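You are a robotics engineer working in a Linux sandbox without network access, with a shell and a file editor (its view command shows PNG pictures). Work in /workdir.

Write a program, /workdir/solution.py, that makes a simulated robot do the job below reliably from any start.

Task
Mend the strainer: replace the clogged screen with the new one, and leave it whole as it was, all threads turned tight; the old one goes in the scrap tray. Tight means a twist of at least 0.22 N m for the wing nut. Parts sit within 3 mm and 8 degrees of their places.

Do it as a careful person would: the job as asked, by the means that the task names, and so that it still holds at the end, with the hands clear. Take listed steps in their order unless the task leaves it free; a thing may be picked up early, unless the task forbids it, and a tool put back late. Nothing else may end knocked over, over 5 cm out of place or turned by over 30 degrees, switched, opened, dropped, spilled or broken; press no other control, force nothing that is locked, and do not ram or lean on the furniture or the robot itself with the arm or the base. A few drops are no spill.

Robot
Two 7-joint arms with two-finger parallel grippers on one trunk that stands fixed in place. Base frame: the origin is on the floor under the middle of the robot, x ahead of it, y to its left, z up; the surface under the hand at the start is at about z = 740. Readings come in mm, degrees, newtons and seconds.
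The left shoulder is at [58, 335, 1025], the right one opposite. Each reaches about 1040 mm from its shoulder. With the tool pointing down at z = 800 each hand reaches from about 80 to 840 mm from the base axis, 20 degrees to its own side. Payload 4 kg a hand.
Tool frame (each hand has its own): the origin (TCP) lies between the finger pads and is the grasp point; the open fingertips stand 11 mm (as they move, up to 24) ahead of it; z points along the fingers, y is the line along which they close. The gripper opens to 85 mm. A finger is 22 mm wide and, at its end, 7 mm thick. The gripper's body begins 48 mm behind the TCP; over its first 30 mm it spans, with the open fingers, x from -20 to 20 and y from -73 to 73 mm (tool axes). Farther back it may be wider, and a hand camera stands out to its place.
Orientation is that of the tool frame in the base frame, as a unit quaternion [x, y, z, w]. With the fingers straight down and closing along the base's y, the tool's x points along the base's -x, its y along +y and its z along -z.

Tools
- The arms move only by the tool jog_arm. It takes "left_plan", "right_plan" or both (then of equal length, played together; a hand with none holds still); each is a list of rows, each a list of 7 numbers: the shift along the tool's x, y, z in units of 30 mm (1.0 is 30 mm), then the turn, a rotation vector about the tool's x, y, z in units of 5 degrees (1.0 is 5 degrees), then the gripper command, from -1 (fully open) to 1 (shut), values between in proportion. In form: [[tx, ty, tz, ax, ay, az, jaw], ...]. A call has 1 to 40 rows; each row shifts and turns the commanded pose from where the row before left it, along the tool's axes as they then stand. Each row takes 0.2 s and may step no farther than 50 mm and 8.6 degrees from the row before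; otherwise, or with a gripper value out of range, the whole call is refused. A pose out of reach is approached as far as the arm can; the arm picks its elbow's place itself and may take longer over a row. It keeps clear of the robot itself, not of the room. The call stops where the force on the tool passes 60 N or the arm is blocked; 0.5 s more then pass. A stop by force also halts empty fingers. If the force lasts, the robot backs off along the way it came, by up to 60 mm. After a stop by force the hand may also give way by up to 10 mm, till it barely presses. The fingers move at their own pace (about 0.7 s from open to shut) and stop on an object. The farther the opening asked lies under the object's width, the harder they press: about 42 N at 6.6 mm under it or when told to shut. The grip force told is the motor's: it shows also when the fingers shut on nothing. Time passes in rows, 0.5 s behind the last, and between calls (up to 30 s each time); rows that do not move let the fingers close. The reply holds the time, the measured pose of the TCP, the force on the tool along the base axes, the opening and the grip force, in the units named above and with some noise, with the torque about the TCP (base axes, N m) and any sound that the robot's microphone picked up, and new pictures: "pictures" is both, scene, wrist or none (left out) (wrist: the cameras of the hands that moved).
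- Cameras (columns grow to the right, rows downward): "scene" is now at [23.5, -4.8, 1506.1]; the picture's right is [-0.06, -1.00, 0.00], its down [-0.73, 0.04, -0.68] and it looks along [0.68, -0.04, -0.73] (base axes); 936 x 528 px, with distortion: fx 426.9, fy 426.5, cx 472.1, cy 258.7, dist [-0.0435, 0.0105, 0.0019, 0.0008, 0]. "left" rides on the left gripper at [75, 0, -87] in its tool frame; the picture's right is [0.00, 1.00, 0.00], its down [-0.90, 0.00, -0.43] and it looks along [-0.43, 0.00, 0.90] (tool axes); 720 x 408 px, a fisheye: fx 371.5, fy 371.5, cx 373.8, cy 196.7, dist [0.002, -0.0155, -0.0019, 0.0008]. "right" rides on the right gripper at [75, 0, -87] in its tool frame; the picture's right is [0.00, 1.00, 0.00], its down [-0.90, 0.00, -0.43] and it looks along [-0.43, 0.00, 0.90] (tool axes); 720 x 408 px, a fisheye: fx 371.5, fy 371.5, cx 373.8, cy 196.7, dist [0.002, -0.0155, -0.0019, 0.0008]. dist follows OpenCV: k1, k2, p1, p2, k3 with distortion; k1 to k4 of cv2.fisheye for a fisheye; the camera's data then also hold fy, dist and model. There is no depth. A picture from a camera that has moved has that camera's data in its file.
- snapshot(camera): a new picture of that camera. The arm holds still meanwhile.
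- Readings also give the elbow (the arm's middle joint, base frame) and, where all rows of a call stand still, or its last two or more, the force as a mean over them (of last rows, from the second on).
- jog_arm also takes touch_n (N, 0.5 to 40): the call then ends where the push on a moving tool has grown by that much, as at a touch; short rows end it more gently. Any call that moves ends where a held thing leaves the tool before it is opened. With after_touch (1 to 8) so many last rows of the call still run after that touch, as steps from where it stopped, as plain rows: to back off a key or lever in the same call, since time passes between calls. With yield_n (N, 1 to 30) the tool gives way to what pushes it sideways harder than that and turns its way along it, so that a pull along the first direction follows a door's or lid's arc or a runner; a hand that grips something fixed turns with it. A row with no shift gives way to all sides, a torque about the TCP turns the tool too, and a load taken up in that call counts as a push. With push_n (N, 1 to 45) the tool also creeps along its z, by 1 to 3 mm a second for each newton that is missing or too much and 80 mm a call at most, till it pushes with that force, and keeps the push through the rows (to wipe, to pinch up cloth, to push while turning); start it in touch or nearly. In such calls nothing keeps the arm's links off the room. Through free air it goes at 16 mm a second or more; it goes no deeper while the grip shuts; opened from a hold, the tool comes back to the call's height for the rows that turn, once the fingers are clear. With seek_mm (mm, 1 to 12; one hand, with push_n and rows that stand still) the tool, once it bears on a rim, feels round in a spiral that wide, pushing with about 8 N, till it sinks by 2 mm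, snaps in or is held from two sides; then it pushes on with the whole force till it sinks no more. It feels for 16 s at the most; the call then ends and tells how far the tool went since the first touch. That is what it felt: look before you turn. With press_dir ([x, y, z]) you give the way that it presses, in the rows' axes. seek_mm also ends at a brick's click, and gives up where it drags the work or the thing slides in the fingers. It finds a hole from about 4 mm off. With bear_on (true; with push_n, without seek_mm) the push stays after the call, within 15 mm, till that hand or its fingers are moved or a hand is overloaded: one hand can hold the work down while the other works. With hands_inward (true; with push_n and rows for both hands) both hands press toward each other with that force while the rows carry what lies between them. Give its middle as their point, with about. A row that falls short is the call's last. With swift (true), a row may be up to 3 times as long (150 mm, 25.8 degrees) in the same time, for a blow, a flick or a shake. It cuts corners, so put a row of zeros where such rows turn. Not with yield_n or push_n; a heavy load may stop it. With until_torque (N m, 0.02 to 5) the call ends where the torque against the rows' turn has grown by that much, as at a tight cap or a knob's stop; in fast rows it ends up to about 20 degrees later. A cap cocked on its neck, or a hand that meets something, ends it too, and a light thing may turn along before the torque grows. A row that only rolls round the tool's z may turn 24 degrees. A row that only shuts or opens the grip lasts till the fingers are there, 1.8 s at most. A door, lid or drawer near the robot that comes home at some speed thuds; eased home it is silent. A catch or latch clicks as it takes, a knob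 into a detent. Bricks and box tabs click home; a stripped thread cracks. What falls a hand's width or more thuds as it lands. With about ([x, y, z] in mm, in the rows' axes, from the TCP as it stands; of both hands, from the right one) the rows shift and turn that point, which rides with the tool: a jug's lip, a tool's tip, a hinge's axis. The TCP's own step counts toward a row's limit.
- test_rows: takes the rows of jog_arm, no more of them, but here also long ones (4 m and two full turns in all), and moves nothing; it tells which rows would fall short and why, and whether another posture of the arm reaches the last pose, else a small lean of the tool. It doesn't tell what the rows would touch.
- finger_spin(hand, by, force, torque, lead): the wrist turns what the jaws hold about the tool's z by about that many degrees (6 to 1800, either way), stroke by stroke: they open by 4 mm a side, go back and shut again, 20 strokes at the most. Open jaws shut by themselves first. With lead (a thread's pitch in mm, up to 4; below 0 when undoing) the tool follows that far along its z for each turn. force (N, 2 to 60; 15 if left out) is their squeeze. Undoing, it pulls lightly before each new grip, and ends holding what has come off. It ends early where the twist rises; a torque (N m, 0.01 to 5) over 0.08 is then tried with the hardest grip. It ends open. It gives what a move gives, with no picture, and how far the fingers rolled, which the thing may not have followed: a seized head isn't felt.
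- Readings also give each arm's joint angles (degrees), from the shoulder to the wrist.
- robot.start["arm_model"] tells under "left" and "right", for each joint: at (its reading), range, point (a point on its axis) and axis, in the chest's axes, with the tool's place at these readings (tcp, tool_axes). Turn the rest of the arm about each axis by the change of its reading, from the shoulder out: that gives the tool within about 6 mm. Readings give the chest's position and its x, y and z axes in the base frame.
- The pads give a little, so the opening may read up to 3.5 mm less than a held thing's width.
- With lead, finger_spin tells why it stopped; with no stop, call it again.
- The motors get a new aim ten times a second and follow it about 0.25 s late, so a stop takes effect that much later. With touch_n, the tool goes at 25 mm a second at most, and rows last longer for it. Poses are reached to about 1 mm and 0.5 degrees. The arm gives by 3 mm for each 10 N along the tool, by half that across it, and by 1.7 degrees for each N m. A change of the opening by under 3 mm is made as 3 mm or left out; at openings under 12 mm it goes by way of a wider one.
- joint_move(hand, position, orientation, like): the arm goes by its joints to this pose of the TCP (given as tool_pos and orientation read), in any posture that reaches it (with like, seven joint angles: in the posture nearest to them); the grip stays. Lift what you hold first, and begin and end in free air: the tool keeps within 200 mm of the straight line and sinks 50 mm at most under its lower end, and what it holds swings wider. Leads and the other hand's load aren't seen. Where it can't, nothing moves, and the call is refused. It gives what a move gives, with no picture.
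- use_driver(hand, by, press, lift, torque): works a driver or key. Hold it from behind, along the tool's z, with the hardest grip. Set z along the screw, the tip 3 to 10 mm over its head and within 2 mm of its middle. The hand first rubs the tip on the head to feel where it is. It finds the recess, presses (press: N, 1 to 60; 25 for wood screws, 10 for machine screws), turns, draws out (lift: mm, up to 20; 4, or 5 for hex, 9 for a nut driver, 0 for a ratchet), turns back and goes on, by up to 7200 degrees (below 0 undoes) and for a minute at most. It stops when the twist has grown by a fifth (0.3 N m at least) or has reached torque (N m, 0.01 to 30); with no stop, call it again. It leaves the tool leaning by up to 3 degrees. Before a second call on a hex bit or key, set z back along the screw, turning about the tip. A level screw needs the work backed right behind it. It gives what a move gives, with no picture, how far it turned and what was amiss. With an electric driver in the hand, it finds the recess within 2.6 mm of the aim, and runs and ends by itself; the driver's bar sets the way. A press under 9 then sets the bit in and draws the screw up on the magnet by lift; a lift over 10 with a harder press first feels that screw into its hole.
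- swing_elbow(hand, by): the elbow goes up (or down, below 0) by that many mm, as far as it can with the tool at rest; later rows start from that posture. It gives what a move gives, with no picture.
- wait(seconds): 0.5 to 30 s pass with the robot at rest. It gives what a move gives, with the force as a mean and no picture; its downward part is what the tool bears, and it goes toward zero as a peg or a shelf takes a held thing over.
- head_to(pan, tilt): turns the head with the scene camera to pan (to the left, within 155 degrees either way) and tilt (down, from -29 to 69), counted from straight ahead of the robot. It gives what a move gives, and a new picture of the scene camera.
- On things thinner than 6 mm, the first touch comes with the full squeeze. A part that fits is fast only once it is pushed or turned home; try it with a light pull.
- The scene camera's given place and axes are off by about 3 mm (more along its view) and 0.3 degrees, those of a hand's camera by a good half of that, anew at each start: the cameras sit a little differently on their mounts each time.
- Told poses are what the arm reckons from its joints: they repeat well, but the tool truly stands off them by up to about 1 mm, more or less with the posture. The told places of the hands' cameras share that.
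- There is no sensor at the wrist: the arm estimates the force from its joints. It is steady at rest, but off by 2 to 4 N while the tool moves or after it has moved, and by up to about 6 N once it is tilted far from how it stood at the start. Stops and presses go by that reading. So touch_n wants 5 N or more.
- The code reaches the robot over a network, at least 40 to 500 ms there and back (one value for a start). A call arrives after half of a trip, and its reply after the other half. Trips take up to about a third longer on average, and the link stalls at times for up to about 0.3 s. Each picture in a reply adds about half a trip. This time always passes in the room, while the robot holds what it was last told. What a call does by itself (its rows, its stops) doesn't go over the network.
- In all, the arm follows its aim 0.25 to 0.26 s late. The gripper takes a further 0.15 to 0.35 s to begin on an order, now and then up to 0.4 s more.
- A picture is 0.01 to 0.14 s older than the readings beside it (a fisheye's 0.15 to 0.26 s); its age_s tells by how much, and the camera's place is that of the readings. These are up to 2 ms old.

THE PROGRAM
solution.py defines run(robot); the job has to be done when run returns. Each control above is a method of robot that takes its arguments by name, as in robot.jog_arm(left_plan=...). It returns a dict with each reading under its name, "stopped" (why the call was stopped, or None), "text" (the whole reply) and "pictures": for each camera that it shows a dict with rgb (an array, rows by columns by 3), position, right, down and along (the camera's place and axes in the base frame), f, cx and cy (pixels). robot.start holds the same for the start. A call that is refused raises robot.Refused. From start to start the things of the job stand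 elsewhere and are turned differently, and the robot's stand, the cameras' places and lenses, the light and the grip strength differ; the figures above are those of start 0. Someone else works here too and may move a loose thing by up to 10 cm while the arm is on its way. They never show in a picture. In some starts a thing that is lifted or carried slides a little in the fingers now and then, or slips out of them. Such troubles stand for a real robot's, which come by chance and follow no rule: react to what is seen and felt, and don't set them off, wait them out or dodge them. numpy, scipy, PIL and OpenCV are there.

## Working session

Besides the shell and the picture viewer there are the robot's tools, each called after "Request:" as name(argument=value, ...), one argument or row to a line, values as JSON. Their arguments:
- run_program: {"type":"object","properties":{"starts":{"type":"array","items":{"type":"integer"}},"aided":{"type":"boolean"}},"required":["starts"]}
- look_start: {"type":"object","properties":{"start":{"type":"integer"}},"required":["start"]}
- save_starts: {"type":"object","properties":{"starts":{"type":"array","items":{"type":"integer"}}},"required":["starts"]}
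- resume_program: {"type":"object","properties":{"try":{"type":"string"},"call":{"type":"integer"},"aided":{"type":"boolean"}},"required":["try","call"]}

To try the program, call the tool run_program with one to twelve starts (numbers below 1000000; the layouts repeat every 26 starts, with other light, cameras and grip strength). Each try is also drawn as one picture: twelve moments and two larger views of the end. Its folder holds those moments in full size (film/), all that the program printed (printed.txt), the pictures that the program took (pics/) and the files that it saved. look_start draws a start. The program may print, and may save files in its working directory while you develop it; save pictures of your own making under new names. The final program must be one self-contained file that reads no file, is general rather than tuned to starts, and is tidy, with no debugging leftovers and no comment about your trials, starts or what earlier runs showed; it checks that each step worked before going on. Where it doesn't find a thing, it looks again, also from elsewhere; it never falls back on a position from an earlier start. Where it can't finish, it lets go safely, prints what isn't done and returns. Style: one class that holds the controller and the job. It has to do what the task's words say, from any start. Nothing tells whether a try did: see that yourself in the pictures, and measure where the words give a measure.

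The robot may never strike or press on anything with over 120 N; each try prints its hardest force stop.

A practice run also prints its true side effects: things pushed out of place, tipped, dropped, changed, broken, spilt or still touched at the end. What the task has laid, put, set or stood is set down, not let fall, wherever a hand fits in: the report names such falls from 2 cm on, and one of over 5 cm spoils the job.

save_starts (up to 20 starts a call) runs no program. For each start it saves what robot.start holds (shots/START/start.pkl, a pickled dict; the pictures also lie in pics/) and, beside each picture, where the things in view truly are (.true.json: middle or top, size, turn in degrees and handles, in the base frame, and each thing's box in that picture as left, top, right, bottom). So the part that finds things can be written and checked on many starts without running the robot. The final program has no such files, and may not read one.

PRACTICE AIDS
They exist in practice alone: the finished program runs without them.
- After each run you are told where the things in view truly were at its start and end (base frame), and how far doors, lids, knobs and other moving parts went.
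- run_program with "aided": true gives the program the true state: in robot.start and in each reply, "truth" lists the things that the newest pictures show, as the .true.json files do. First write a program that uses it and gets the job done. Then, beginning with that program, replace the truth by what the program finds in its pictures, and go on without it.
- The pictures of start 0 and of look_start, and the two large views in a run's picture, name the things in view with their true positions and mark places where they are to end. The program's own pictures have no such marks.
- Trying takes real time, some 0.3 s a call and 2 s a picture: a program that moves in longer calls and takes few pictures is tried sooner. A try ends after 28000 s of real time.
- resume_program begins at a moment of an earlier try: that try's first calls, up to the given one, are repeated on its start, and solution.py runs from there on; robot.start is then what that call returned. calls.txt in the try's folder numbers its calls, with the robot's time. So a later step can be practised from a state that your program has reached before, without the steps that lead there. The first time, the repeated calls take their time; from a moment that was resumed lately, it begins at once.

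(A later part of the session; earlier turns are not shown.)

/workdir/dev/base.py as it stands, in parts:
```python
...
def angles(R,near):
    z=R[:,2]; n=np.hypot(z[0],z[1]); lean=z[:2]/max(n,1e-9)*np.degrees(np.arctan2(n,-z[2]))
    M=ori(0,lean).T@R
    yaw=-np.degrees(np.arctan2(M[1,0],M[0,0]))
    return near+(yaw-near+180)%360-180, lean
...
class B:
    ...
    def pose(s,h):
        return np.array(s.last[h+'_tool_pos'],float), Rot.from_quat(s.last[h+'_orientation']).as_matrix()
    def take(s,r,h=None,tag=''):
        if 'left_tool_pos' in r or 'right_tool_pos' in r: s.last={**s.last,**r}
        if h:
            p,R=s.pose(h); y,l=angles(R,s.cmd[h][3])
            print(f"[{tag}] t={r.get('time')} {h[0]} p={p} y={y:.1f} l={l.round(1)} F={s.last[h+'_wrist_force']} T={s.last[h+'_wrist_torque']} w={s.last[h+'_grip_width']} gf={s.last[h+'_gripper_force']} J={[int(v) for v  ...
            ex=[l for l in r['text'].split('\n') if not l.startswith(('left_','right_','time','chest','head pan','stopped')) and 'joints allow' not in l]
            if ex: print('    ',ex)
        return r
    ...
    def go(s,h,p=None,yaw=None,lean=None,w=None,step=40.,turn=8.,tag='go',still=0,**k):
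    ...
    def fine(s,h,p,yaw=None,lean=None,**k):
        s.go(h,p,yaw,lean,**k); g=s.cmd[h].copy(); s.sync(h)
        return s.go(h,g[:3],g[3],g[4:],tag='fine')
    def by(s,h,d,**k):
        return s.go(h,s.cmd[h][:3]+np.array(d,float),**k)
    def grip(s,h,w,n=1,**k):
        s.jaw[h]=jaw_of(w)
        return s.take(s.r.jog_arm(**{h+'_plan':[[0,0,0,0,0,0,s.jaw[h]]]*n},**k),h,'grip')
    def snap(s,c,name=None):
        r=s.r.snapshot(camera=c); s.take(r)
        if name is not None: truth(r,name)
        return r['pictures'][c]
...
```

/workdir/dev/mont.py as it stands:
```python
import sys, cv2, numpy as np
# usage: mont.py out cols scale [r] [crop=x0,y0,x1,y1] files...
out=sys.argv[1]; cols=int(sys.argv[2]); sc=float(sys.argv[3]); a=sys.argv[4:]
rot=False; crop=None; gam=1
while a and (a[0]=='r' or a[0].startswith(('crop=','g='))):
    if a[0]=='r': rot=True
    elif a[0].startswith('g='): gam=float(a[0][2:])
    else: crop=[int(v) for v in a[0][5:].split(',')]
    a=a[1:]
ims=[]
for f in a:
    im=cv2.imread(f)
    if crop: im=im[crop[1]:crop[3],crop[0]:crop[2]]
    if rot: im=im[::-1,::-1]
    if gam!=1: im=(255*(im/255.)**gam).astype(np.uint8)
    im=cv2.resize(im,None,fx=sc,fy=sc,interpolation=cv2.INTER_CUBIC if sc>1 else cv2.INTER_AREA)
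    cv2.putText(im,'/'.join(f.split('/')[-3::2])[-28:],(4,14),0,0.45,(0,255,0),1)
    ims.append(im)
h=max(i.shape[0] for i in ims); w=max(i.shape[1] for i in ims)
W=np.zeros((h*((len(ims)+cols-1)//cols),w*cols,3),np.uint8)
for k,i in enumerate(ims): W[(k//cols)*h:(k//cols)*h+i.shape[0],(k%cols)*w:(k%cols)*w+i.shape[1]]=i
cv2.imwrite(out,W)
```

View /workdir/runs/012_start2/film.png

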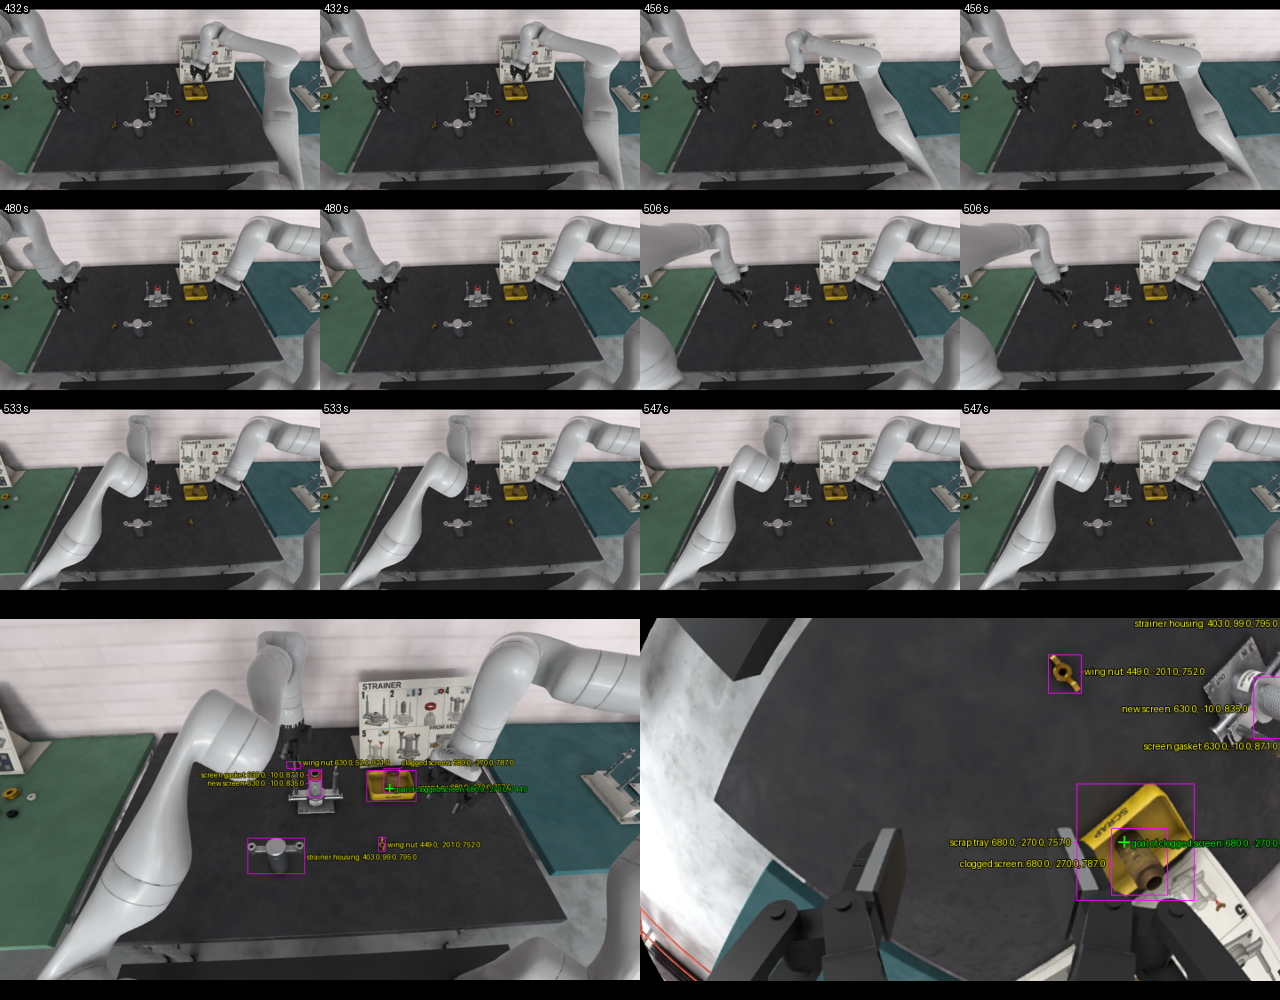

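```bash
cd /workdir; cat > dev/e8.py <<'EOF'
def run(robot):
    b=B(robot); h='left'
    b.go(h,[630,102,980],180,w=54); b.go(h,yaw=270)
    b.fine(h,[630,102,928]); b.grip(h,0)
    def nut():
        r=b.r.snapshot(camera=h)
        t=[t for t in r['truth'] if t['name']=='wing nut' and t['centre'][1]>50][0]
        return t['yaw'],t['centre'][2]
    def step(d,look=False):
        b.cmd[h][3]+=d
        r=b.r.jog_arm(left_plan=[[0,0,0,0,0,-d/5,1]]+[[0,0,0,0,0,0,1]]*3); b.take(r)
        y,l=angles(b.pose(h)[1],b.cmd[h][3])
        print(f"cmd {b.cmd[h][3]:.1f} yaw {y:.1f} T {r[h+'_wrist_torque'][2]} w {r[h+'_grip_width']}", nut() if look else '', r['stopped'] or '', [l for l in r['text'].split('\n') if 'sound' in l or 'hear' in l or 'crack' in l])
    for i in range(10): step(2 if i<4 else 8,i%2)
    for i in range(4): step(-10,i%2)
    for i in range(40): step(-3,i%3==2)
EOF
cat dev/base.py dev/e8.py > solution.py
```

```text
(no output)
```

Request:
run_program(
  starts=[5],
  aided=true,
)

```text
start 5: the program ran to its end; ended at 102 s after 79 calls; force stops 0; side effects: strainer nut a is still touched; picture: runs/013_start5/film.png
truly, at the start (base frame, mm): new screen middle [684.0, 169.0, 783.0], turned 168.0 degrees; strainer housing middle [630.0, 40.0, 847.0], turned -90.0 degrees; wing nut middle [630.0, 102.0, 914.0], turned -90.0 degrees; wing nut middle [630.0, -22.0, 914.0], turned -90.0 degrees; scrap tray top [680.0, -220.0, 744.0], turned -90.0 degrees
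truly, at the end (base frame, mm): new screen middle [684.0, 169.0, 783.0], turned 168.0 degrees; strainer housing middle [630.0, 40.0, 847.0], turned -90.0 degrees; wing nut middle [630.0, 102.0, 914.0], turned -147.0 degrees; wing nut middle [630.0, -22.0, 914.0], turned -90.0 degrees; scrap tray top [680.0, -220.0, 744.0], turned -90.0 degrees; scrap tray middle [680.0, -220.0, 757.0], turned -90.0 degrees
] y=270.2 l=[ 0.1 -0.1] F=[0.7, -2.5, 0.1] T=[0.17, 0.03, 0.23] w=18.9 gf=25.8 J=[42, 53, 54, 58, -41, 84, -89] 
cmd 272.0 yaw 271.8 T 0.14 w 18.9   []
cmd 274.0 yaw 273.9 T 0.23 w 18.9 (-90.0, 914.0)  []
cmd 276.0 yaw 276.0 T 0.23 w 18.9   []
cmd 278.0 yaw 278.1 T 0.15 w 18.9 (-90.0, 914.0)  []
cmd 286.0 yaw 286.0 T 0.21 w 18.3   []
cmd 294.0 yaw 293.9 T 0.21 w 18.3 (-78.0, 915.0)  []
cmd 302.0 yaw 301.8 T 0.22 w 18.3   []
cmd 310.0 yaw 310.1 T 0.18 w 18.3 (-62.0, 915.0)  []
cmd 318.0 yaw 317.8 T 0.25 w 18.3   []
cmd 326.0 yaw 326.0 T 0.24 w 18.3 (-46.0, 915.0)  []
cmd 316.0 yaw 316.0 T 0.24 w 18.3   []
cmd 306.0 yaw 306.1 T 0.15 w 18.3 (-66.0, 915.0)  []
cmd 296.0 yaw 296.0 T 0.06 w 18.3   []
cmd 286.0 yaw 286.3 T 0.06 w 18.3 (-86.0, 915.0)  []
cmd 283.0 yaw 283.3 T 0.09 w 18.3   []
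cmd 280.0 yaw 280.4 T 0.12 w 18.3   []
cmd 277.0 yaw 277.4 T 0.24 w 18.9 (-93.0, 914.0)  []
cmd 274.0 yaw 274.3 T 0.18 w 18.9   []
cmd 271.0 yaw 271.1 T 0.29 w 18.9   []
cmd 268.0 yaw 268.2 T 0.26 w 18.9 (-93.0, 914.0)  []
cmd 265.0 yaw 265.2 T 0.18 w 18.9   []
cmd 262.0 yaw 262.1 T 0.18 w 18.9   []
cmd 259.0 yaw 259.0 T 0.16 w 18.9 (-93.0, 914.0)  []
cmd 256.0 yaw 256.2 T 0.11 w 18.9   []
cmd 253.0 yaw 253.2 T 0.29 w 18.3   []
cmd 250.0 yaw 250.3 T 0.35 w 18.3 (-93.0, 914.0)  []
cmd 247.0 yaw 247.4 T 0.38 w 18.9   []
cmd 244.0 yaw 244.2 T 0.3 w 18.9   []
cmd 241.0 yaw 241.2 T 0.27 w 18.9 (-94.0, 914.0)  []
cmd 238.0 yaw 238.0 T 0.2 w 18.9   []
cmd 235.0 yaw 235.5 T 0.37 w 18.9   []
cmd 232.0 yaw 232.3 T 0.5 w 18.9 (-98.0, 914.0)  []
cmd 229.0 yaw 229.6 T 0.68 w 19.2   []
cmd 226.0 yaw 226.8 T 0.43 w 19.2   []
cmd 223.0 yaw 223.7 T 0.7 w 19.2 (-106.0, 914.0)  []
cmd 220.0 yaw 220.9 T 0.63 w 19.5   []
cmd 217.0 yaw 218.1 T 0.71 w 19.5   []
cmd 214.0 yaw 215.3 T 0.9 w 19.5 (-114.0, 914.0)  []
cmd 211.0 yaw 212.2 T 0.78 w 20.1   []
cmd 208.0 yaw 209.5 T 0.9 w 20.1   []
cmd 205.0 yaw 206.6 T 0.99 w 20.1 (-122.0, 914.0)  []
cmd 202.0 yaw 203.8 T 0.96 w 20.4   []
cmd 199.0 yaw 201.0 T 1.08 w 20.4   []
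cmd 196.0 yaw 197.9 T 1.26 w 21.6 (-128.0, 914.0)  []
cmd 193.0 yaw 195.1 T 1.21 w 21.9   []
cmd 190.0 yaw 192.2 T 1.39 w 23.1   []
cmd 187.0 yaw 189.4 T 1.35 w 23.7 (-133.0, 914.0)  []
cmd 184.0 yaw 186.2 T 1.59 w 24.9   []
cmd 181.0 yaw 183.1 T 1.36 w 25.2   []
cmd 178.0 yaw 180.6 T 1.55 w 26.1 (-138.0, 914.0)  []
cmd 175.0 yaw 177.7 T 1.49 w 26.4   []
cmd 172.0 yaw 174.8 T 1.69 w 27.3   []
cmd 169.0 yaw 172.0 T 1.89 w 27.9 (-145.0, 914.0)  []
cmd 166.0 yaw 169.1 T 1.94 w 28.5   []
```

```bash
cd /workdir; python3 dev/mont.py pics/b.png 6 3 crop=180,235,270,345 $(for s in 0 1 2 3 4 5 6 7 8; do echo shots/$s/pics/000_left.png shots/$s/pics/000_right.png; done); python3 - <<'EOF'
import pickle,numpy as np
from scipy.spatial.transform import Rotation as Rot
np.set_printoptions(precision=2,suppress=True)
for s in range(9):
    d=pickle.load(open(f'shots/{s}/start.pkl','rb'))
    for h in('left','right'):
        c=d['pictures'][h]; R=Rot.from_quat(d[h+'_orientation']).as_matrix(); p=np.array(d[h+'_tool_pos'])
        C=np.array([c['right'],c['down'],c['along']])
        X=p+R@np.array([11,-42.5,11.]); v=C@(X-c['position']); th=np.arctan2(np.hypot(*v[:2]),v[2]); k=c['dist']
        td=th*(1+k[0]*th**2+k[1]*th**4+k[2]*th**6+k[3]*th**8); uv=v[:2]/np.hypot(*v[:2])*td*c['f']+[c['cx'],c['cy']]
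        print(s,h,R.T@(c['position']-p),(R.T@c['along']).round(3)*100,c['cx'],c['cy'],uv, d[h+'_grip_width'])
EOF
```

```text
0 left [ 74.1   -0.27 -87.3 ] [-43.    0.3  90.3] 373.8 196.7 [243.68 241.62] 85.3
0 right [ 73.4    1.57 -86.3 ] [-42.9   0.1  90.3] 373.8 196.7 [237.63 241.41] 85.3
1 left [ 75.7  -0.6 -87.4] [-43.1   0.   90.2] 373.8 196.7 [246.36 245.  ] 85.2
1 right [ 73.93  -1.2  -86.65] [-43.    0.1  90.3] 373.8 196.7 [246.26 242.24] 85.2
2 left [ 76.3   0.2 -87.6] [-43.1   0.2  90.2] 373.8 196.7 [244.04 246.35] 85.0
2 right [ 76.53  -1.63 -86.56] [-43.1   0.1  90.2] 373.8 196.7 [248.71 248.63] 85.0
3 left [ 73.93   0.1  -87.55] [-43.1   0.2  90.3] 373.8 196.7 [243.01 240.59] 85.3
3 right [ 74.6   1.5 -86.9] [-43.    0.   90.3] 373.8 196.7 [239.45 243.64] 85.3
4 left [ 74.7   1.  -87.4] [-43.1   0.   90.2] 373.8 196.7 [241.43 242.93] 85.1
4 right [ 76.8   1.3 -86.4] [-43.1   0.   90.2] 373.8 196.7 [240.93 250.02] 85.1
5 left [ 74.63  -1.2  -87.45] [-42.8  -0.   90.4] 373.8 196.7 [247.64 243.4 ] 85.2
5 right [ 73.2  -0.4 -86.5] [-43.   -0.   90.3] 373.8 196.7 [243.93 240.73] 85.2
6 left [ 74.3  -0.1 -87.5] [-43.2   0.1  90.2] 373.8 196.7 [244.26 241.05] 85.2
6 right [ 74.2    0.85 -86.8 ] [-43.1   0.   90.2] 373.8 196.7 [241.   242.38] 85.2
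7 left [ 75.77   0.65 -87.55] [-43.1  -0.   90.2] 373.8 196.7 [243.21 245.23] 85.2
7 right [ 76.7  -0.2 -86.2] [-43.2   0.1  90.2] 373.8 196.7 [244.49 249.58] 85.2
8 left [ 73.9    0.08 -87.4 ] [-43.1   0.1  90.3] 373.8 196.7 [243.27 240.79] 85.2
8 right [ 74.2   2.1 -86.3] [-43.1  -0.   90.3] 373.8 196.7 [237.21 243.32] 85.2
```

View /workdir/pics/b.png

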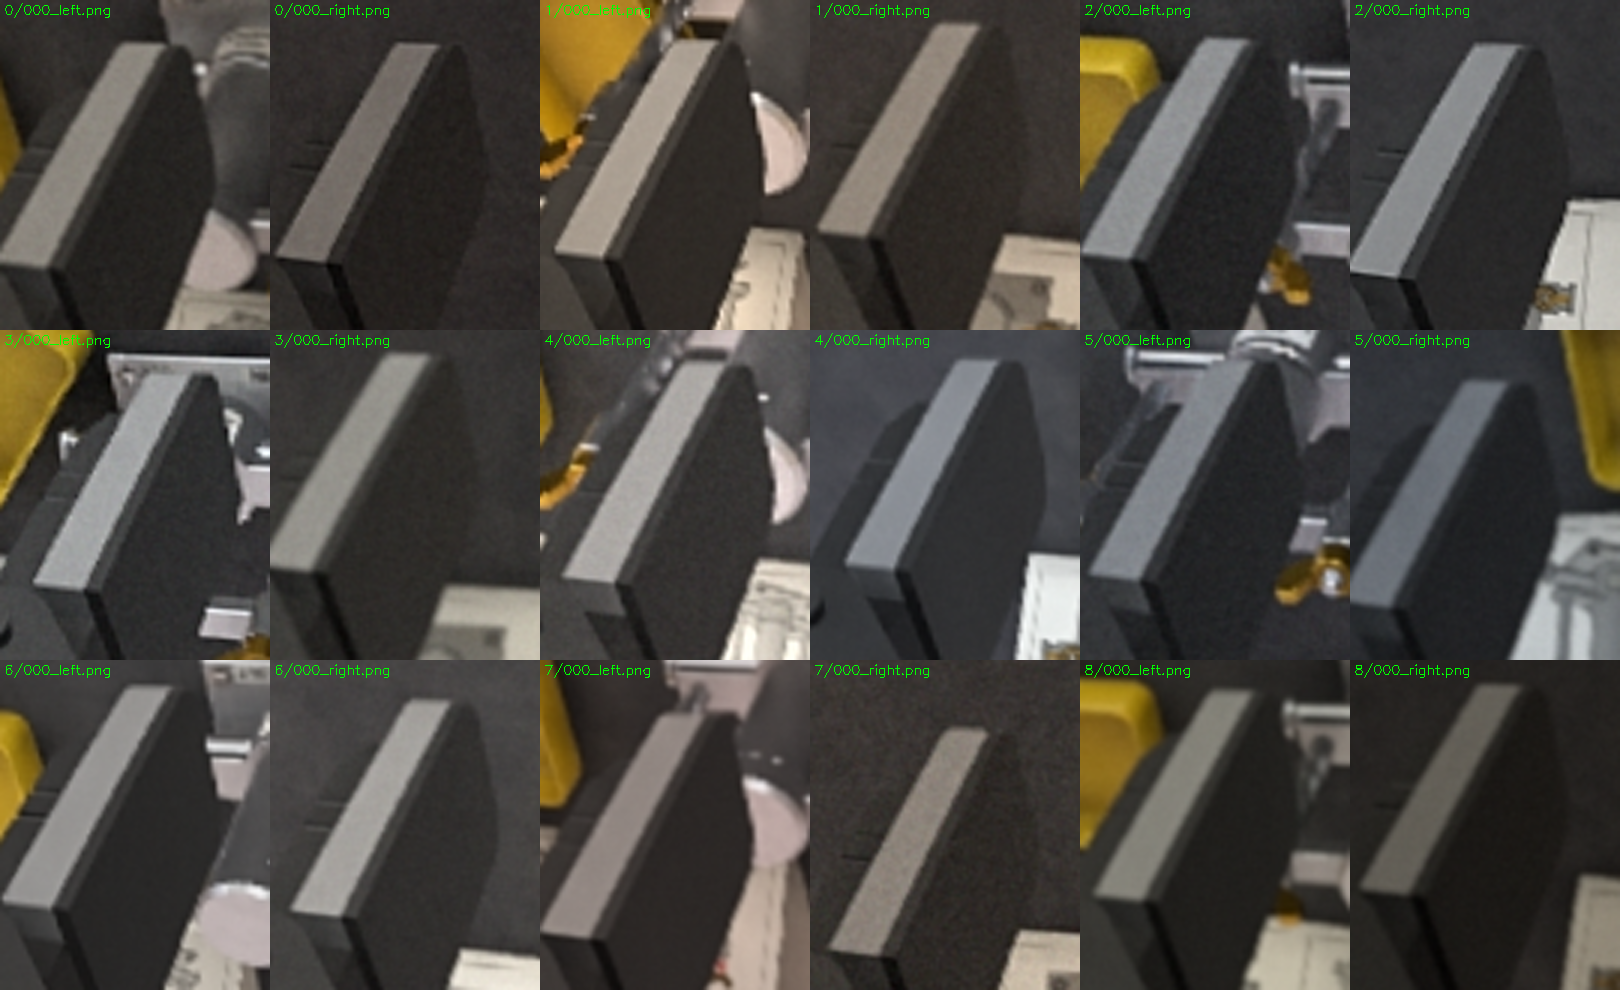

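```bash
cd /workdir; cat > dev/e9.py <<'EOF'
def run(robot):
    b=B(robot); h='left'; quiet=b.take
    def tk(r,h=None,tag=''):
        quiet(r)
        ex=[l for l in r['text'].split('\n') if not l.startswith(('left_','right_','time','chest','head pan')) and 'joints allow' not in l and 'changed by as much' not in l]
        if ex and h: print('    ',r['time'],ex, r[h+'_tool_pos'])
        return r
    b.take=tk
    def where(tag,c='scene'):
        r=b.r.snapshot(camera=c); b.take(r)
        t=[t for t in r['truth'] if t['name']=='new screen']
        if not t: print(tag,'unseen'); return None
        t=t[0]; print(tag,r['time'],t['centre'],'tilt',t['tilt'],'yaw',t['yaw'],'rel',(np.array(t['centre'])-b.pose(h)[0]).round(0),'w',b.last[h+'_grip_width'],b.last[h+'_gripper_force'])
        return t
    t=[t for t in robot.start['truth'] if t['name']=='new screen'][0]; print(t)
    b.go('right',[330,-420,1080])
    for w in (85,50,20):
        b.grip('right',w); b.snap('right')
    b.go(h,[400,330,1000],90)
    for w in (85,50,20):
        b.grip(h,w); b.snap(h)
    spots=[(430,300),(430,-50)]
    for i in range(6):
        c=np.array(t['centre'])
        b.go(h,[*b.cmd[h][:2],960]); b.go(h,[c[0],c[1],960],w=65)
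        t=where('over',h)
        if t is None or t['tilt']>10: break
        c=np.array(t['centre'])
        b.fine(h,[c[0],c[1],900]); b.snap(h); b.fine(h,[c[0],c[1],820]); b.grip(h,0); where('held',h)
        b.by(h,[0,0,30],step=8); where('up',h)
        if b.last[h+'_grip_width']>30:
            b.by(h,[0,0,100]); where('high',h)
        if b.last[h+'_grip_width']>30:
            b.go(h,[*spots[i%2],950]); where('carried',h)
        if b.last[h+'_grip_width']>30:
            b.go(h,[*spots[i%2],840]); b.by(h,[0,0,-40],step=4,touch_n=5)
        b.grip(h,65); b.by(h,[0,0,60]); t=where('put',h) or where('put')
        if t is None: break
EOF
cat dev/base.py dev/e9.py > solution.py
```

```text
(no output)
```

Request:
run_program(
  starts=[2,1,4,7,13,15,16,17,19,21,25,28],
  aided=true,
)

```text
start 2: the program crashed; ended at 20 s after 17 calls; force stops 0; side effects: none; picture: runs/014_start2/film.png
truly, at the start (base frame, mm): new screen middle [509.0, 27.0, 783.0], turned -159.0 degrees; strainer housing middle [630.0, -10.0, 847.0], turned -90.0 degrees; wing nut middle [630.0, 52.0, 914.0], turned -90.0 degrees; wing nut middle [630.0, -72.0, 914.0], turned -90.0 degrees; scrap tray top [680.0, -270.0, 744.0], turned -90.0 degrees
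truly, at the end (base frame, mm): new screen middle [509.0, 27.0, 783.0], turned -159.0 degrees; strainer housing middle [630.0, -10.0, 847.0], turned -90.0 degrees; wing nut middle [630.0, 52.0, 914.0], turned -90.0 degrees; wing nut middle [630.0, -72.0, 914.0], turned -90.0 degrees; scrap tray top [680.0, -270.0, 744.0], turned -90.0 degrees; scrap tray middle [680.0, -270.0, 757.0], turned -90.0 degrees
{'name': 'new screen', 'centre': [509.0, 27.0, 783.0], 'size': [39.0, 39.0, 87.0], 'yaw': -159.0, 'tilt': 0, 'foot_top_z': [740.0, 827.0]}
Traceback (most recent call last):
  File "solution.py", line 98, in run
    t=where('over',h)
  File "solution.py", line 85, in where
    t=t[0]; print(tag,r['time'],t['centre'],'tilt',t['tilt'],'yaw',t['yaw'],'rel',(np.array(t['centre'])-b.pose(h)[0]).round(0),'w',b.last[h+'_grip_width'],b.last[h+'_gripper_force'])
                      ~^^^^^^^^
KeyError: 'time'

start 1: the program crashed; ended at 16 s after 17 calls; force stops 0; side effects: none; picture: runs/014_start1/film.png
truly, at the start (base frame, mm): new screen middle [502.0, 216.0, 783.0], turned 39.0 degrees; strainer housing middle [630.0, -10.0, 847.0], turned -90.0 degrees; wing nut middle [630.0, 52.0, 914.0], turned -90.0 degrees; wing nut middle [630.0, -72.0, 914.0], turned -90.0 degrees; scrap tray top [684.0, -151.0, 744.0], turned -163.0 degrees
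truly, at the end (base frame, mm): new screen middle [502.0, 216.0, 783.0], turned 39.0 degrees; strainer housing middle [630.0, -10.0, 847.0], turned -90.0 degrees; wing nut middle [630.0, 52.0, 914.0], turned -90.0 degrees; wing nut middle [630.0, -72.0, 914.0], turned -90.0 degrees; scrap tray top [684.0, -151.0, 744.0], turned -163.0 degrees
{'name': 'new screen', 'centre': [502.0, 216.0, 783.0], 'size': [39.0, 39.0, 87.0], 'yaw': 39.0, 'tilt': 0, 'foot_top_z': [740.0, 827.0]}
Traceback (most recent call last):
  File "solution.py", line 98, in run
    t=where('over',h)
  File "solution.py", line 85, in where
    t=t[0]; print(tag,r['time'],t['centre'],'tilt',t['tilt'],'yaw',t['yaw'],'rel',(np.array(t['centre'])-b.pose(h)[0]).round(0),'w',b.last[h+'_grip_width'],b.last[h+'_gripper_force'])
                      ~^^^^^^^^
KeyError: 'time'

start 4: the program crashed; ended at 21 s after 17 calls; force stops 0; side effects: none; picture: runs/014_start4/film.png
truly, at the start (base frame, mm): new screen middle [529.0, 127.0, 783.0], turned -125.0 degrees; strainer housing middle [630.0, -10.0, 847.0], turned -90.0 degrees; wing nut middle [630.0, 52.0, 914.0], turned -90.0 degrees; wing nut middle [630.0, -72.0, 914.0], turned -90.0 degrees; scrap tray top [680.0, -270.0, 744.0], turned -90.0 degrees
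truly, at the end (base frame, mm): new screen middle [529.0, 127.0, 783.0], turned -125.0 degrees; strainer housing middle [630.0, -10.0, 847.0], turned -90.0 degrees; wing nut middle [630.0, 52.0, 914.0], turned -90.0 degrees; wing nut middle [630.0, -72.0, 914.0], turned -90.0 degrees; scrap tray top [680.0, -270.0, 744.0], turned -90.0 degrees
{'name': 'new screen', 'centre': [529.0, 127.0, 783.0], 'size': [39.0, 39.0, 87.0], 'yaw': -125.0, 'tilt': 0, 'foot_top_z': [740.0, 827.0]}
Traceback (most recent call last):
  File "solution.py", line 98, in run
    t=where('over',h)
  File "solution.py", line 85, in where
    t=t[0]; print(tag,r['time'],t['centre'],'tilt',t['tilt'],'yaw',t['yaw'],'rel',(np.array(t['centre'])-b.pose(h)[0]).round(0),'w',b.last[h+'_grip_width'],b.last[h+'_gripper_force'])
                      ~^^^^^^^^
KeyError: 'time'

start 7: the program crashed; ended at 19 s after 17 calls; force stops 0; side effects: none; picture: runs/014_start7/film.png
truly, at the start (base frame, mm): new screen middle [677.0, 262.0, 783.0], turned 170.0 degrees; strainer housing middle [630.0, 90.0, 847.0], turned -90.0 degrees; wing nut middle [630.0, 152.0, 914.0], turned -90.0 degrees; wing nut middle [630.0, 28.0, 914.0], turned -90.0 degrees; scrap tray top [680.0, -170.0, 744.0], turned -90.0 degrees
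truly, at the end (base frame, mm): new screen middle [677.0, 262.0, 783.0], turned 170.0 degrees; strainer housing middle [630.0, 90.0, 847.0], turned -90.0 degrees; wing nut middle [630.0, 152.0, 914.0], turned -90.0 degrees; wing nut middle [630.0, 28.0, 914.0], turned -90.0 degrees; scrap tray top [680.0, -170.0, 744.0], turned -90.0 degrees
{'name': 'new screen', 'centre': [677.0, 262.0, 783.0], 'size': [39.0, 39.0, 87.0], 'yaw': 170.0, 'tilt': 0, 'foot_top_z': [740.0, 827.0]}
Traceback (most recent call last):
  File "solution.py", line 98, in run
    t=where('over',h)
  File "solution.py", line 85, in where
    t=t[0]; print(tag,r['time'],t['centre'],'tilt',t['tilt'],'yaw',t['yaw'],'rel',(np.array(t['centre'])-b.pose(h)[0]).round(0),'w',b.last[h+'_grip_width'],b.last[h+'_gripper_force'])
                      ~^^^^^^^^
KeyError: 'time'

start 13: the program crashed; ended at 24 s after 17 calls; force stops 0; side effects: none; picture: runs/014_start13/film.png
truly, at the start (base frame, mm): new screen middle [606.0, 296.0, 783.0], turned -80.0 degrees; strainer housing middle [680.0, 40.0, 847.0], turned -90.0 degrees; wing nut middle [680.0, 102.0, 914.0], turned -90.0 degrees; wing nut middle [680.0, -22.0, 914.0], turned -90.0 degrees; scrap tray top [730.0, -220.0, 744.0], turned -90.0 degrees
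truly, at the end (base frame, mm): new screen middle [606.0, 296.0, 783.0], turned -80.0 degrees; strainer housing middle [680.0, 40.0, 847.0], turned -90.0 degrees; wing nut middle [680.0, 102.0, 914.0], turned -90.0 degrees; wing nut middle [680.0, -22.0, 914.0], turned -90.0 degrees; scrap tray top [730.0, -220.0, 744.0], turned -90.0 degrees
{'name': 'new screen', 'centre': [606.0, 296.0, 783.0], 'size': [39.0, 39.0, 87.0], 'yaw': -80.0, 'tilt': 0, 'foot_top_z': [740.0, 827.0]}
Traceback (most recent call last):
  File "solution.py", line 98, in run
    t=where('over',h)
  File "solution.py", line 85, in where
    t=t[0]; print(tag,r['time'],t['centre'],'tilt',t['tilt'],'yaw',t['yaw'],'rel',(np.array(t['centre'])-b.pose(h)[0]).round(0),'w',b.last[h+'_grip_width'],b.last[h+'_gripper_force'])
                      ~^^^^^^^^
KeyError: 'time'

start 15: the program crashed; ended at 23 s after 17 calls; force stops 0; side effects: none; picture: runs/014_start15/film.png
truly, at the start (base frame, mm): new screen middle [533.0, 192.0, 783.0], turned -153.0 degrees; strainer housing middle [630.0, 90.0, 847.0], turned -90.0 degrees; wing nut middle [630.0, 152.0, 914.0], turned -90.0 degrees; wing nut middle [630.0, 28.0, 914.0], turned -90.0 degrees; scrap tray top [680.0, -170.0, 744.0], turned -90.0 degrees
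truly, at the end (base frame, mm): new screen middle [533.0, 192.0, 783.0], turned -153.0 degrees; strainer housing middle [630.0, 90.0, 847.0], turned -90.0 degrees; wing nut middle [630.0, 152.0, 914.0], turned -90.0 degrees; wing nut middle [630.0, 28.0, 914.0], turned -90.0 degrees; scrap tray top [680.0, -170.0, 744.0], turned -90.0 degrees; scrap tray middle [680.0, -170.0, 757.0], turned -90.0 degrees
{'name': 'new screen', 'centre': [533.0, 192.0, 783.0], 'size': [39.0, 39.0, 87.0], 'yaw': -153.0, 'tilt': 0, 'foot_top_z': [740.0, 827.0]}
Traceback (most recent call last):
  File "solution.py", line 98, in run
    t=where('over',h)
  File "solution.py", line 85, in where
    t=t[0]; print(tag,r['time'],t['centre'],'tilt',t['tilt'],'yaw',t['yaw'],'rel',(np.array(t['centre'])-b.pose(h)[0]).round(0),'w',b.last[h+'_grip_width'],b.last[h+'_gripper_force'])
                      ~^^^^^^^^
KeyError: 'time'

start 16: the program crashed; ended at 23 s after 17 calls; force stops 0; side effects: none; picture: runs/014_start16/film.png
truly, at the start (base frame, mm): new screen middle [462.0, 90.0, 783.0], turned -63.0 degrees; strainer housing middle [630.0, -10.0, 847.0], turned -90.0 degrees; wing nut middle [630.0, 52.0, 914.0], turned -90.0 degrees; wing nut middle [630.0, -72.0, 914.0], turned -90.0 degrees; scrap tray top [680.0, -270.0, 744.0], turned -90.0 degrees
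truly, at the end (base frame, mm): new screen middle [462.0, 90.0, 783.0], turned -63.0 degrees; strainer housing middle [630.0, -10.0, 847.0], turned -90.0 degrees; wing nut middle [630.0, 52.0, 914.0], turned -90.0 degrees; wing nut middle [630.0, -72.0, 914.0], turned -90.0 degrees; scrap tray top [680.0, -270.0, 744.0], turned -90.0 degrees
{'name': 'new screen', 'centre': [462.0, 90.0, 783.0], 'size': [39.0, 39.0, 87.0], 'yaw': -63.0, 'tilt': 0, 'foot_top_z': [740.0, 827.0]}
Traceback (most recent call last):
  File "solution.py", line 98, in run
    t=where('over',h)
  File "solution.py", line 85, in where
    t=t[0]; print(tag,r['time'],t['centre'],'tilt',t['tilt'],'yaw',t['yaw'],'rel',(np.array(t['centre'])-b.pose(h)[0]).round(0),'w',b.last[h+'_grip_width'],b.last[h+'_gripper_force'])
                      ~^^^^^^^^
KeyError: 'time'

start 17: the program crashed; ended at 17 s after 17 calls; force stops 0; side effects: none; picture: runs/014_start17/film.png
truly, at the start (base frame, mm): new screen middle [505.0, 130.0, 783.0], turned -58.0 degrees; strainer housing middle [630.0, 40.0, 847.0], turned -90.0 degrees; wing nut middle [630.0, 102.0, 914.0], turned -90.0 degrees; wing nut middle [630.0, -22.0, 914.0], turned -90.0 degrees; scrap tray top [680.0, -220.0, 744.0], turned -90.0 degrees
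truly, at the end (base frame, mm): new screen middle [505.0, 130.0, 783.0], turned -58.0 degrees; strainer housing middle [630.0, 40.0, 847.0], turned -90.0 degrees; wing nut middle [630.0, 102.0, 914.0], turned -90.0 degrees; wing nut middle [630.0, -22.0, 914.0], turned -90.0 degrees; scrap tray top [680.0, -220.0, 744.0], turned -90.0 degrees; scrap tray middle [680.0, -220.0, 757.0], turned -90.0 degrees
{'name': 'new screen', 'centre': [505.0, 130.0, 783.0], 'size': [39.0, 39.0, 87.0], 'yaw': -58.0, 'tilt': 0, 'foot_top_z': [740.0, 827.0]}
Traceback (most recent call last):
  File "solution.py", line 98, in run
    t=where('over',h)
  File "solution.py", line 85, in where
    t=t[0]; print(tag,r['time'],t['centre'],'tilt',t['tilt'],'yaw',t['yaw'],'rel',(np.array(t['centre'])-b.pose(h)[0]).round(0),'w',b.last[h+'_grip_width'],b.last[h+'_gripper_force'])
                      ~^^^^^^^^
KeyError: 'time'

start 19: the program crashed; ended at 23 s after 17 calls; force stops 0; side effects: none; picture: runs/014_start19/film.png
truly, at the start (base frame, mm): new screen middle [610.0, 316.0, 783.0], turned 76.0 degrees; strainer housing middle [630.0, 90.0, 847.0], turned -90.0 degrees; wing nut middle [630.0, 152.0, 914.0], turned -90.0 degrees; wing nut middle [630.0, 28.0, 914.0], turned -90.0 degrees; scrap tray top [680.0, -170.0, 744.0], turned -90.0 degrees; scrap tray middle [680.0, -170.0, 757.0], turned -90.0 degrees
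truly, at the end (base frame, mm): new screen middle [610.0, 316.0, 783.0], turned 76.0 degrees; strainer housing middle [630.0, 90.0, 847.0], turned -90.0 degrees; wing nut middle [630.0, 152.0, 914.0], turned -90.0 degrees; wing nut middle [630.0, 28.0, 914.0], turned -90.0 degrees; scrap tray top [680.0, -170.0, 744.0], turned -90.0 degrees
{'name': 'new screen', 'centre': [610.0, 316.0, 783.0], 'size': [39.0, 39.0, 87.0], 'yaw': 76.0, 'tilt': 0, 'foot_top_z': [740.0, 827.0]}
Traceback (most recent call last):
  File "solution.py", line 98, in run
    t=where('over',h)
  File "solution.py", line 85, in where
    t=t[0]; print(tag,r['time'],t['centre'],'tilt',t['tilt'],'yaw',t['yaw'],'rel',(np.array(t['centre'])-b.pose(h)[0]).round(0),'w',b.last[h+'_grip_width'],b.last[h+'_gripper_force'])
                      ~^^^^^^^^
KeyError: 'time'

start 21: the program crashed; ended at 20 s after 17 calls; force stops 0; side effects: none; picture: runs/014_start21/film.png
truly, at the start (base frame, mm): new screen middle [589.0, 233.0, 783.0], turned -140.0 degrees; strainer housing middle [680.0, 90.0, 847.0], turned -90.0 degrees; wing nut middle [680.0, 152.0, 914.0], turned -90.0 degrees; wing nut middle [680.0, 28.0, 914.0], turned -90.0 degrees; scrap tray top [694.0, -70.0, 744.0], turned -20.0 degrees
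truly, at the end (base frame, mm): new screen middle [589.0, 233.0, 783.0], turned -140.0 degrees; strainer housing middle [680.0, 90.0, 847.0], turned -90.0 degrees; wing nut middle [680.0, 152.0, 914.0], turned -90.0 degrees; wing nut middle [680.0, 28.0, 914.0], turned -90.0 degrees; scrap tray top [694.0, -70.0, 744.0], turned -20.0 degrees; scrap tray middle [694.0, -70.0, 757.0], turned -20.0 degrees
{'name': 'new screen', 'centre': [589.0, 233.0, 783.0], 'size': [39.0, 39.0, 87.0], 'yaw': -140.0, 'tilt': 0, 'foot_top_z': [740.0, 827.0]}
Traceback (most recent call last):
  File "solution.py", line 98, in run
    t=where('over',h)
  File "solution.py", line 85, in where
    t=t[0]; print(tag,r['time'],t['centre'],'tilt',t['tilt'],'yaw',t['yaw'],'rel',(np.array(t['centre'])-b.pose(h)[0]).round(0),'w',b.last[h+'_grip_width'],b.last[h+'_gripper_force'])
                      ~^^^^^^^^
KeyError: 'time'

start 25: the program crashed; ended at 17 s after 17 calls; force stops 0; side effects: none; picture: runs/014_start25/film.png
truly, at the start (base frame, mm): new screen middle [518.0, 64.0, 783.0], turned -42.0 degrees; strainer housing middle [630.0, -10.0, 847.0], turned -90.0 degrees; wing nut middle [630.0, 52.0, 914.0], turned -90.0 degrees; wing nut middle [630.0, -72.0, 914.0], turned -90.0 degrees; scrap tray top [680.0, -270.0, 744.0], turned -90.0 degrees
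truly, at the end (base frame, mm): new screen middle [518.0, 64.0, 783.0], turned -42.0 degrees; strainer housing middle [630.0, -10.0, 847.0], turned -90.0 degrees; wing nut middle [630.0, 52.0, 914.0], turned -90.0 degrees; wing nut middle [630.0, -72.0, 914.0], turned -90.0 degrees; scrap tray top [680.0, -270.0, 744.0], turned -90.0 degrees; scrap tray middle [680.0, -270.0, 757.0], turned -90.0 degrees
{'name': 'new screen', 'centre': [518.0, 64.0, 783.0], 'size': [39.0, 39.0, 87.0], 'yaw': -42.0, 'tilt': 0, 'foot_top_z': [740.0, 827.0]}
Traceback (most recent call last):
  File "solution.py", line 98, in run
    t=where('over',h)
  File "solution.py", line 85, in where
    t=t[0]; print(tag,r['time'],t['centre'],'tilt',t['tilt'],'yaw',t['yaw'],'rel',(np.array(t['centre'])-b.pose(h)[0]).round(0),'w',b.last[h+'_grip_width'],b.last[h+'_gripper_force'])
                      ~^^^^^^^^
KeyError: 'time'

start 28: the program crashed; ended at 16 s after 17 calls; force stops 0; side effects: none; picture: runs/014_start28/film.png
truly, at the start (base frame, mm): new screen middle [509.0, 27.0, 783.0], turned -159.0 degrees; strainer housing middle [630.0, -10.0, 847.0], turned -90.0 degrees; wing nut middle [630.0, 52.0, 914.0], turned -90.0 degrees; wing nut middle [630.0, -72.0, 914.0], turned -90.0 degrees; scrap tray top [680.0, -270.0, 744.0], turned -90.0 degrees
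truly, at the end (base frame, mm): new screen middle [509.0, 27.0, 783.0], turned -159.0 degrees; strainer housing middle [630.0, -10.0, 847.0], turned -90.0 degrees; wing nut middle [630.0, 52.0, 914.0], turned -90.0 degrees; wing nut middle [630.0, -72.0, 914.0], turned -90.0 degrees; scrap tray top [680.0, -270.0, 744.0], turned -90.0 degrees; scrap tray middle [680.0, -270.0, 757.0], turned -90.0 degrees
{'name': 'new screen', 'centre': [509.0, 27.0, 783.0], 'size': [39.0, 39.0, 87.0], 'yaw': -159.0, 'tilt': 0, 'foot_top_z': [740.0, 827.0]}
Traceback (most recent call last):
  File "solution.py", line 98, in run
    t=where('over',h)
  File "solution.py", line 85, in where
    t=t[0]; print(tag,r['time'],t['centre'],'tilt',t['tilt'],'yaw',t['yaw'],'rel',(np.array(t['centre'])-b.pose(h)[0]).round(0),'w',b.last[h+'_grip_width'],b.last[h+'_gripper_force'])
                      ~^^^^^^^^
KeyError: 'time'
```

```bash
cd /workdir; sed -i "s/print(tag,r\['time'\]/print(tag,b.last['time']/; s/^def run(robot):/def run(robot):\n    import sys; sys.stdout=open('log.txt','w',buffering=1)/" dev/e9.py; python3 - <<'EOF'
s=open('/workdir/dev/e9.py').read()
s=s.replace("""    for w in (85,50,20):
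        b.grip('right',w); b.snap('right')
""","").replace("""    for w in (85,50,20):
        b.grip(h,w); b.snap(h)
""","")
open('/workdir/dev/e9.py','w').write(s)
EOF
cat dev/base.py dev/e9.py > solution.py
```

```text
(no output)
```

Request:
run_program(
  starts=[2,1,4,7,13,15,16,17],
  aided=true,
)

```text
start 2: the program ran to its end; ended at 140 s after 128 calls; force stops 0; side effects: none; picture: runs/015_start2/film.png
truly, at the start (base frame, mm): new screen middle [509.0, 27.0, 783.0], turned -159.0 degrees; strainer housing middle [630.0, -10.0, 847.0], turned -90.0 degrees; wing nut middle [630.0, 52.0, 914.0], turned -90.0 degrees; wing nut middle [630.0, -72.0, 914.0], turned -90.0 degrees; scrap tray top [680.0, -270.0, 744.0], turned -90.0 degrees
truly, at the end (base frame, mm): new screen middle [429.0, -51.0, 783.0], turned -154.0 degrees; strainer housing middle [630.0, -10.0, 847.0], turned -90.0 degrees; wing nut middle [630.0, 52.0, 914.0], turned -90.0 degrees; scrap tray top [680.0, -270.0, 744.0], turned -90.0 degrees; scrap tray middle [680.0, -270.0, 757.0], turned -90.0 degrees

start 1: the program ran to its end; ended at 120 s after 128 calls; force stops 0; side effects: none; picture: runs/015_start1/film.png
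truly, at the start (base frame, mm): new screen middle [502.0, 216.0, 783.0], turned 39.0 degrees; strainer housing middle [630.0, -10.0, 847.0], turned -90.0 degrees; wing nut middle [630.0, 52.0, 914.0], turned -90.0 degrees; wing nut middle [630.0, -72.0, 914.0], turned -90.0 degrees; scrap tray top [684.0, -151.0, 744.0], turned -163.0 degrees
truly, at the end (base frame, mm): new screen middle [430.0, -51.0, 783.0], turned 39.0 degrees; strainer housing middle [630.0, -10.0, 847.0], turned -90.0 degrees; wing nut middle [630.0, 52.0, 914.0], turned -90.0 degrees; scrap tray top [684.0, -151.0, 744.0], turned -163.0 degrees; scrap tray middle [684.0, -151.0, 757.0], turned -163.0 degrees

start 4: the program ran to its end; ended at 149 s after 128 calls; force stops 0; side effects: none; picture: runs/015_start4/film.png
truly, at the start (base frame, mm): new screen middle [529.0, 127.0, 783.0], turned -125.0 degrees; strainer housing middle [630.0, -10.0, 847.0], turned -90.0 degrees; wing nut middle [630.0, 52.0, 914.0], turned -90.0 degrees; wing nut middle [630.0, -72.0, 914.0], turned -90.0 degrees; scrap tray top [680.0, -270.0, 744.0], turned -90.0 degrees
truly, at the end (base frame, mm): new screen middle [431.0, -50.0, 783.0], turned -117.0 degrees; strainer housing middle [630.0, -10.0, 847.0], turned -90.0 degrees; wing nut middle [630.0, 52.0, 914.0], turned -90.0 degrees; scrap tray top [680.0, -270.0, 744.0], turned -90.0 degrees; scrap tray middle [680.0, -270.0, 757.0], turned -90.0 degrees

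start 7: the program ran to its end; ended at 140 s after 128 calls; force stops 0; side effects: none; picture: runs/015_start7/film.png
truly, at the start (base frame, mm): new screen middle [677.0, 262.0, 783.0], turned 170.0 degrees; strainer housing middle [630.0, 90.0, 847.0], turned -90.0 degrees; wing nut middle [630.0, 152.0, 914.0], turned -90.0 degrees; wing nut middle [630.0, 28.0, 914.0], turned -90.0 degrees; scrap tray top [680.0, -170.0, 744.0], turned -90.0 degrees
truly, at the end (base frame, mm): new screen middle [431.0, -50.0, 783.0], turned 171.0 degrees; strainer housing middle [630.0, 90.0, 847.0], turned -90.0 degrees; wing nut middle [630.0, 152.0, 914.0], turned -90.0 degrees; wing nut middle [630.0, 28.0, 914.0], turned -90.0 degrees; scrap tray top [680.0, -170.0, 744.0], turned -90.0 degrees; scrap tray middle [680.0, -170.0, 757.0], turned -90.0 degrees

start 13: the program ran to its end; ended at 175 s after 128 calls; force stops 0; side effects: none; picture: runs/015_start13/film.png
truly, at the start (base frame, mm): new screen middle [606.0, 296.0, 783.0], turned -80.0 degrees; strainer housing middle [680.0, 40.0, 847.0], turned -90.0 degrees; wing nut middle [680.0, 102.0, 914.0], turned -90.0 degrees; wing nut middle [680.0, -22.0, 914.0], turned -90.0 degrees; scrap tray top [730.0, -220.0, 744.0], turned -90.0 degrees
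truly, at the end (base frame, mm): new screen middle [430.0, -51.0, 783.0], turned -80.0 degrees; strainer housing middle [680.0, 40.0, 847.0], turned -90.0 degrees; wing nut middle [680.0, 102.0, 914.0], turned -90.0 degrees; wing nut middle [680.0, -22.0, 914.0], turned -90.0 degrees; scrap tray top [730.0, -220.0, 744.0], turned -90.0 degrees; scrap tray middle [730.0, -220.0, 757.0], turned -90.0 degrees

start 15: the program ran to its end; ended at 175 s after 128 calls; force stops 0; side effects: none; picture: runs/015_start15/film.png
truly, at the start (base frame, mm): new screen middle [533.0, 192.0, 783.0], turned -153.0 degrees; strainer housing middle [630.0, 90.0, 847.0], turned -90.0 degrees; wing nut middle [630.0, 152.0, 914.0], turned -90.0 degrees; wing nut middle [630.0, 28.0, 914.0], turned -90.0 degrees; scrap tray top [680.0, -170.0, 744.0], turned -90.0 degrees
truly, at the end (base frame, mm): new screen middle [430.0, -50.0, 783.0], turned -153.0 degrees; strainer housing middle [630.0, 90.0, 847.0], turned -90.0 degrees; wing nut middle [630.0, 152.0, 914.0], turned -90.0 degrees; wing nut middle [630.0, 28.0, 914.0], turned -90.0 degrees; scrap tray top [680.0, -170.0, 744.0], turned -90.0 degrees; scrap tray middle [680.0, -170.0, 757.0], turned -90.0 degrees

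start 16: the program ran to its end; ended at 157 s after 124 calls; force stops 0; side effects: none; picture: runs/015_start16/film.png
truly, at the start (base frame, mm): new screen middle [462.0, 90.0, 783.0], turned -63.0 degrees; strainer housing middle [630.0, -10.0, 847.0], turned -90.0 degrees; wing nut middle [630.0, 52.0, 914.0], turned -90.0 degrees; wing nut middle [630.0, -72.0, 914.0], turned -90.0 degrees; scrap tray top [680.0, -270.0, 744.0], turned -90.0 degrees
truly, at the end (base frame, mm): new screen middle [418.0, 284.0, 783.0], turned -52.0 degrees; strainer housing middle [630.0, -10.0, 847.0], turned -90.0 degrees; wing nut middle [630.0, 52.0, 914.0], turned -90.0 degrees; wing nut middle [630.0, -72.0, 914.0], turned -90.0 degrees; scrap tray top [680.0, -270.0, 744.0], turned -90.0 degrees

start 17: the program ran to its end; ended at 124 s after 128 calls; force stops 0; side effects: none; picture: runs/015_start17/film.png
truly, at the start (base frame, mm): new screen middle [505.0, 130.0, 783.0], turned -58.0 degrees; strainer housing middle [630.0, 40.0, 847.0], turned -90.0 degrees; wing nut middle [630.0, 102.0, 914.0], turned -90.0 degrees; wing nut middle [630.0, -22.0, 914.0], turned -90.0 degrees; scrap tray top [680.0, -220.0, 744.0], turned -90.0 degrees
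truly, at the end (base frame, mm): new screen middle [431.0, -51.0, 783.0], turned -59.0 degrees; strainer housing middle [630.0, 40.0, 847.0], turned -90.0 degrees; wing nut middle [630.0, 102.0, 914.0], turned -90.0 degrees; wing nut middle [630.0, -22.0, 914.0], turned -90.0 degrees; scrap tray top [680.0, -220.0, 744.0], turned -90.0 degrees; scrap tray middle [680.0, -220.0, 757.0], turned -90.0 degrees
```

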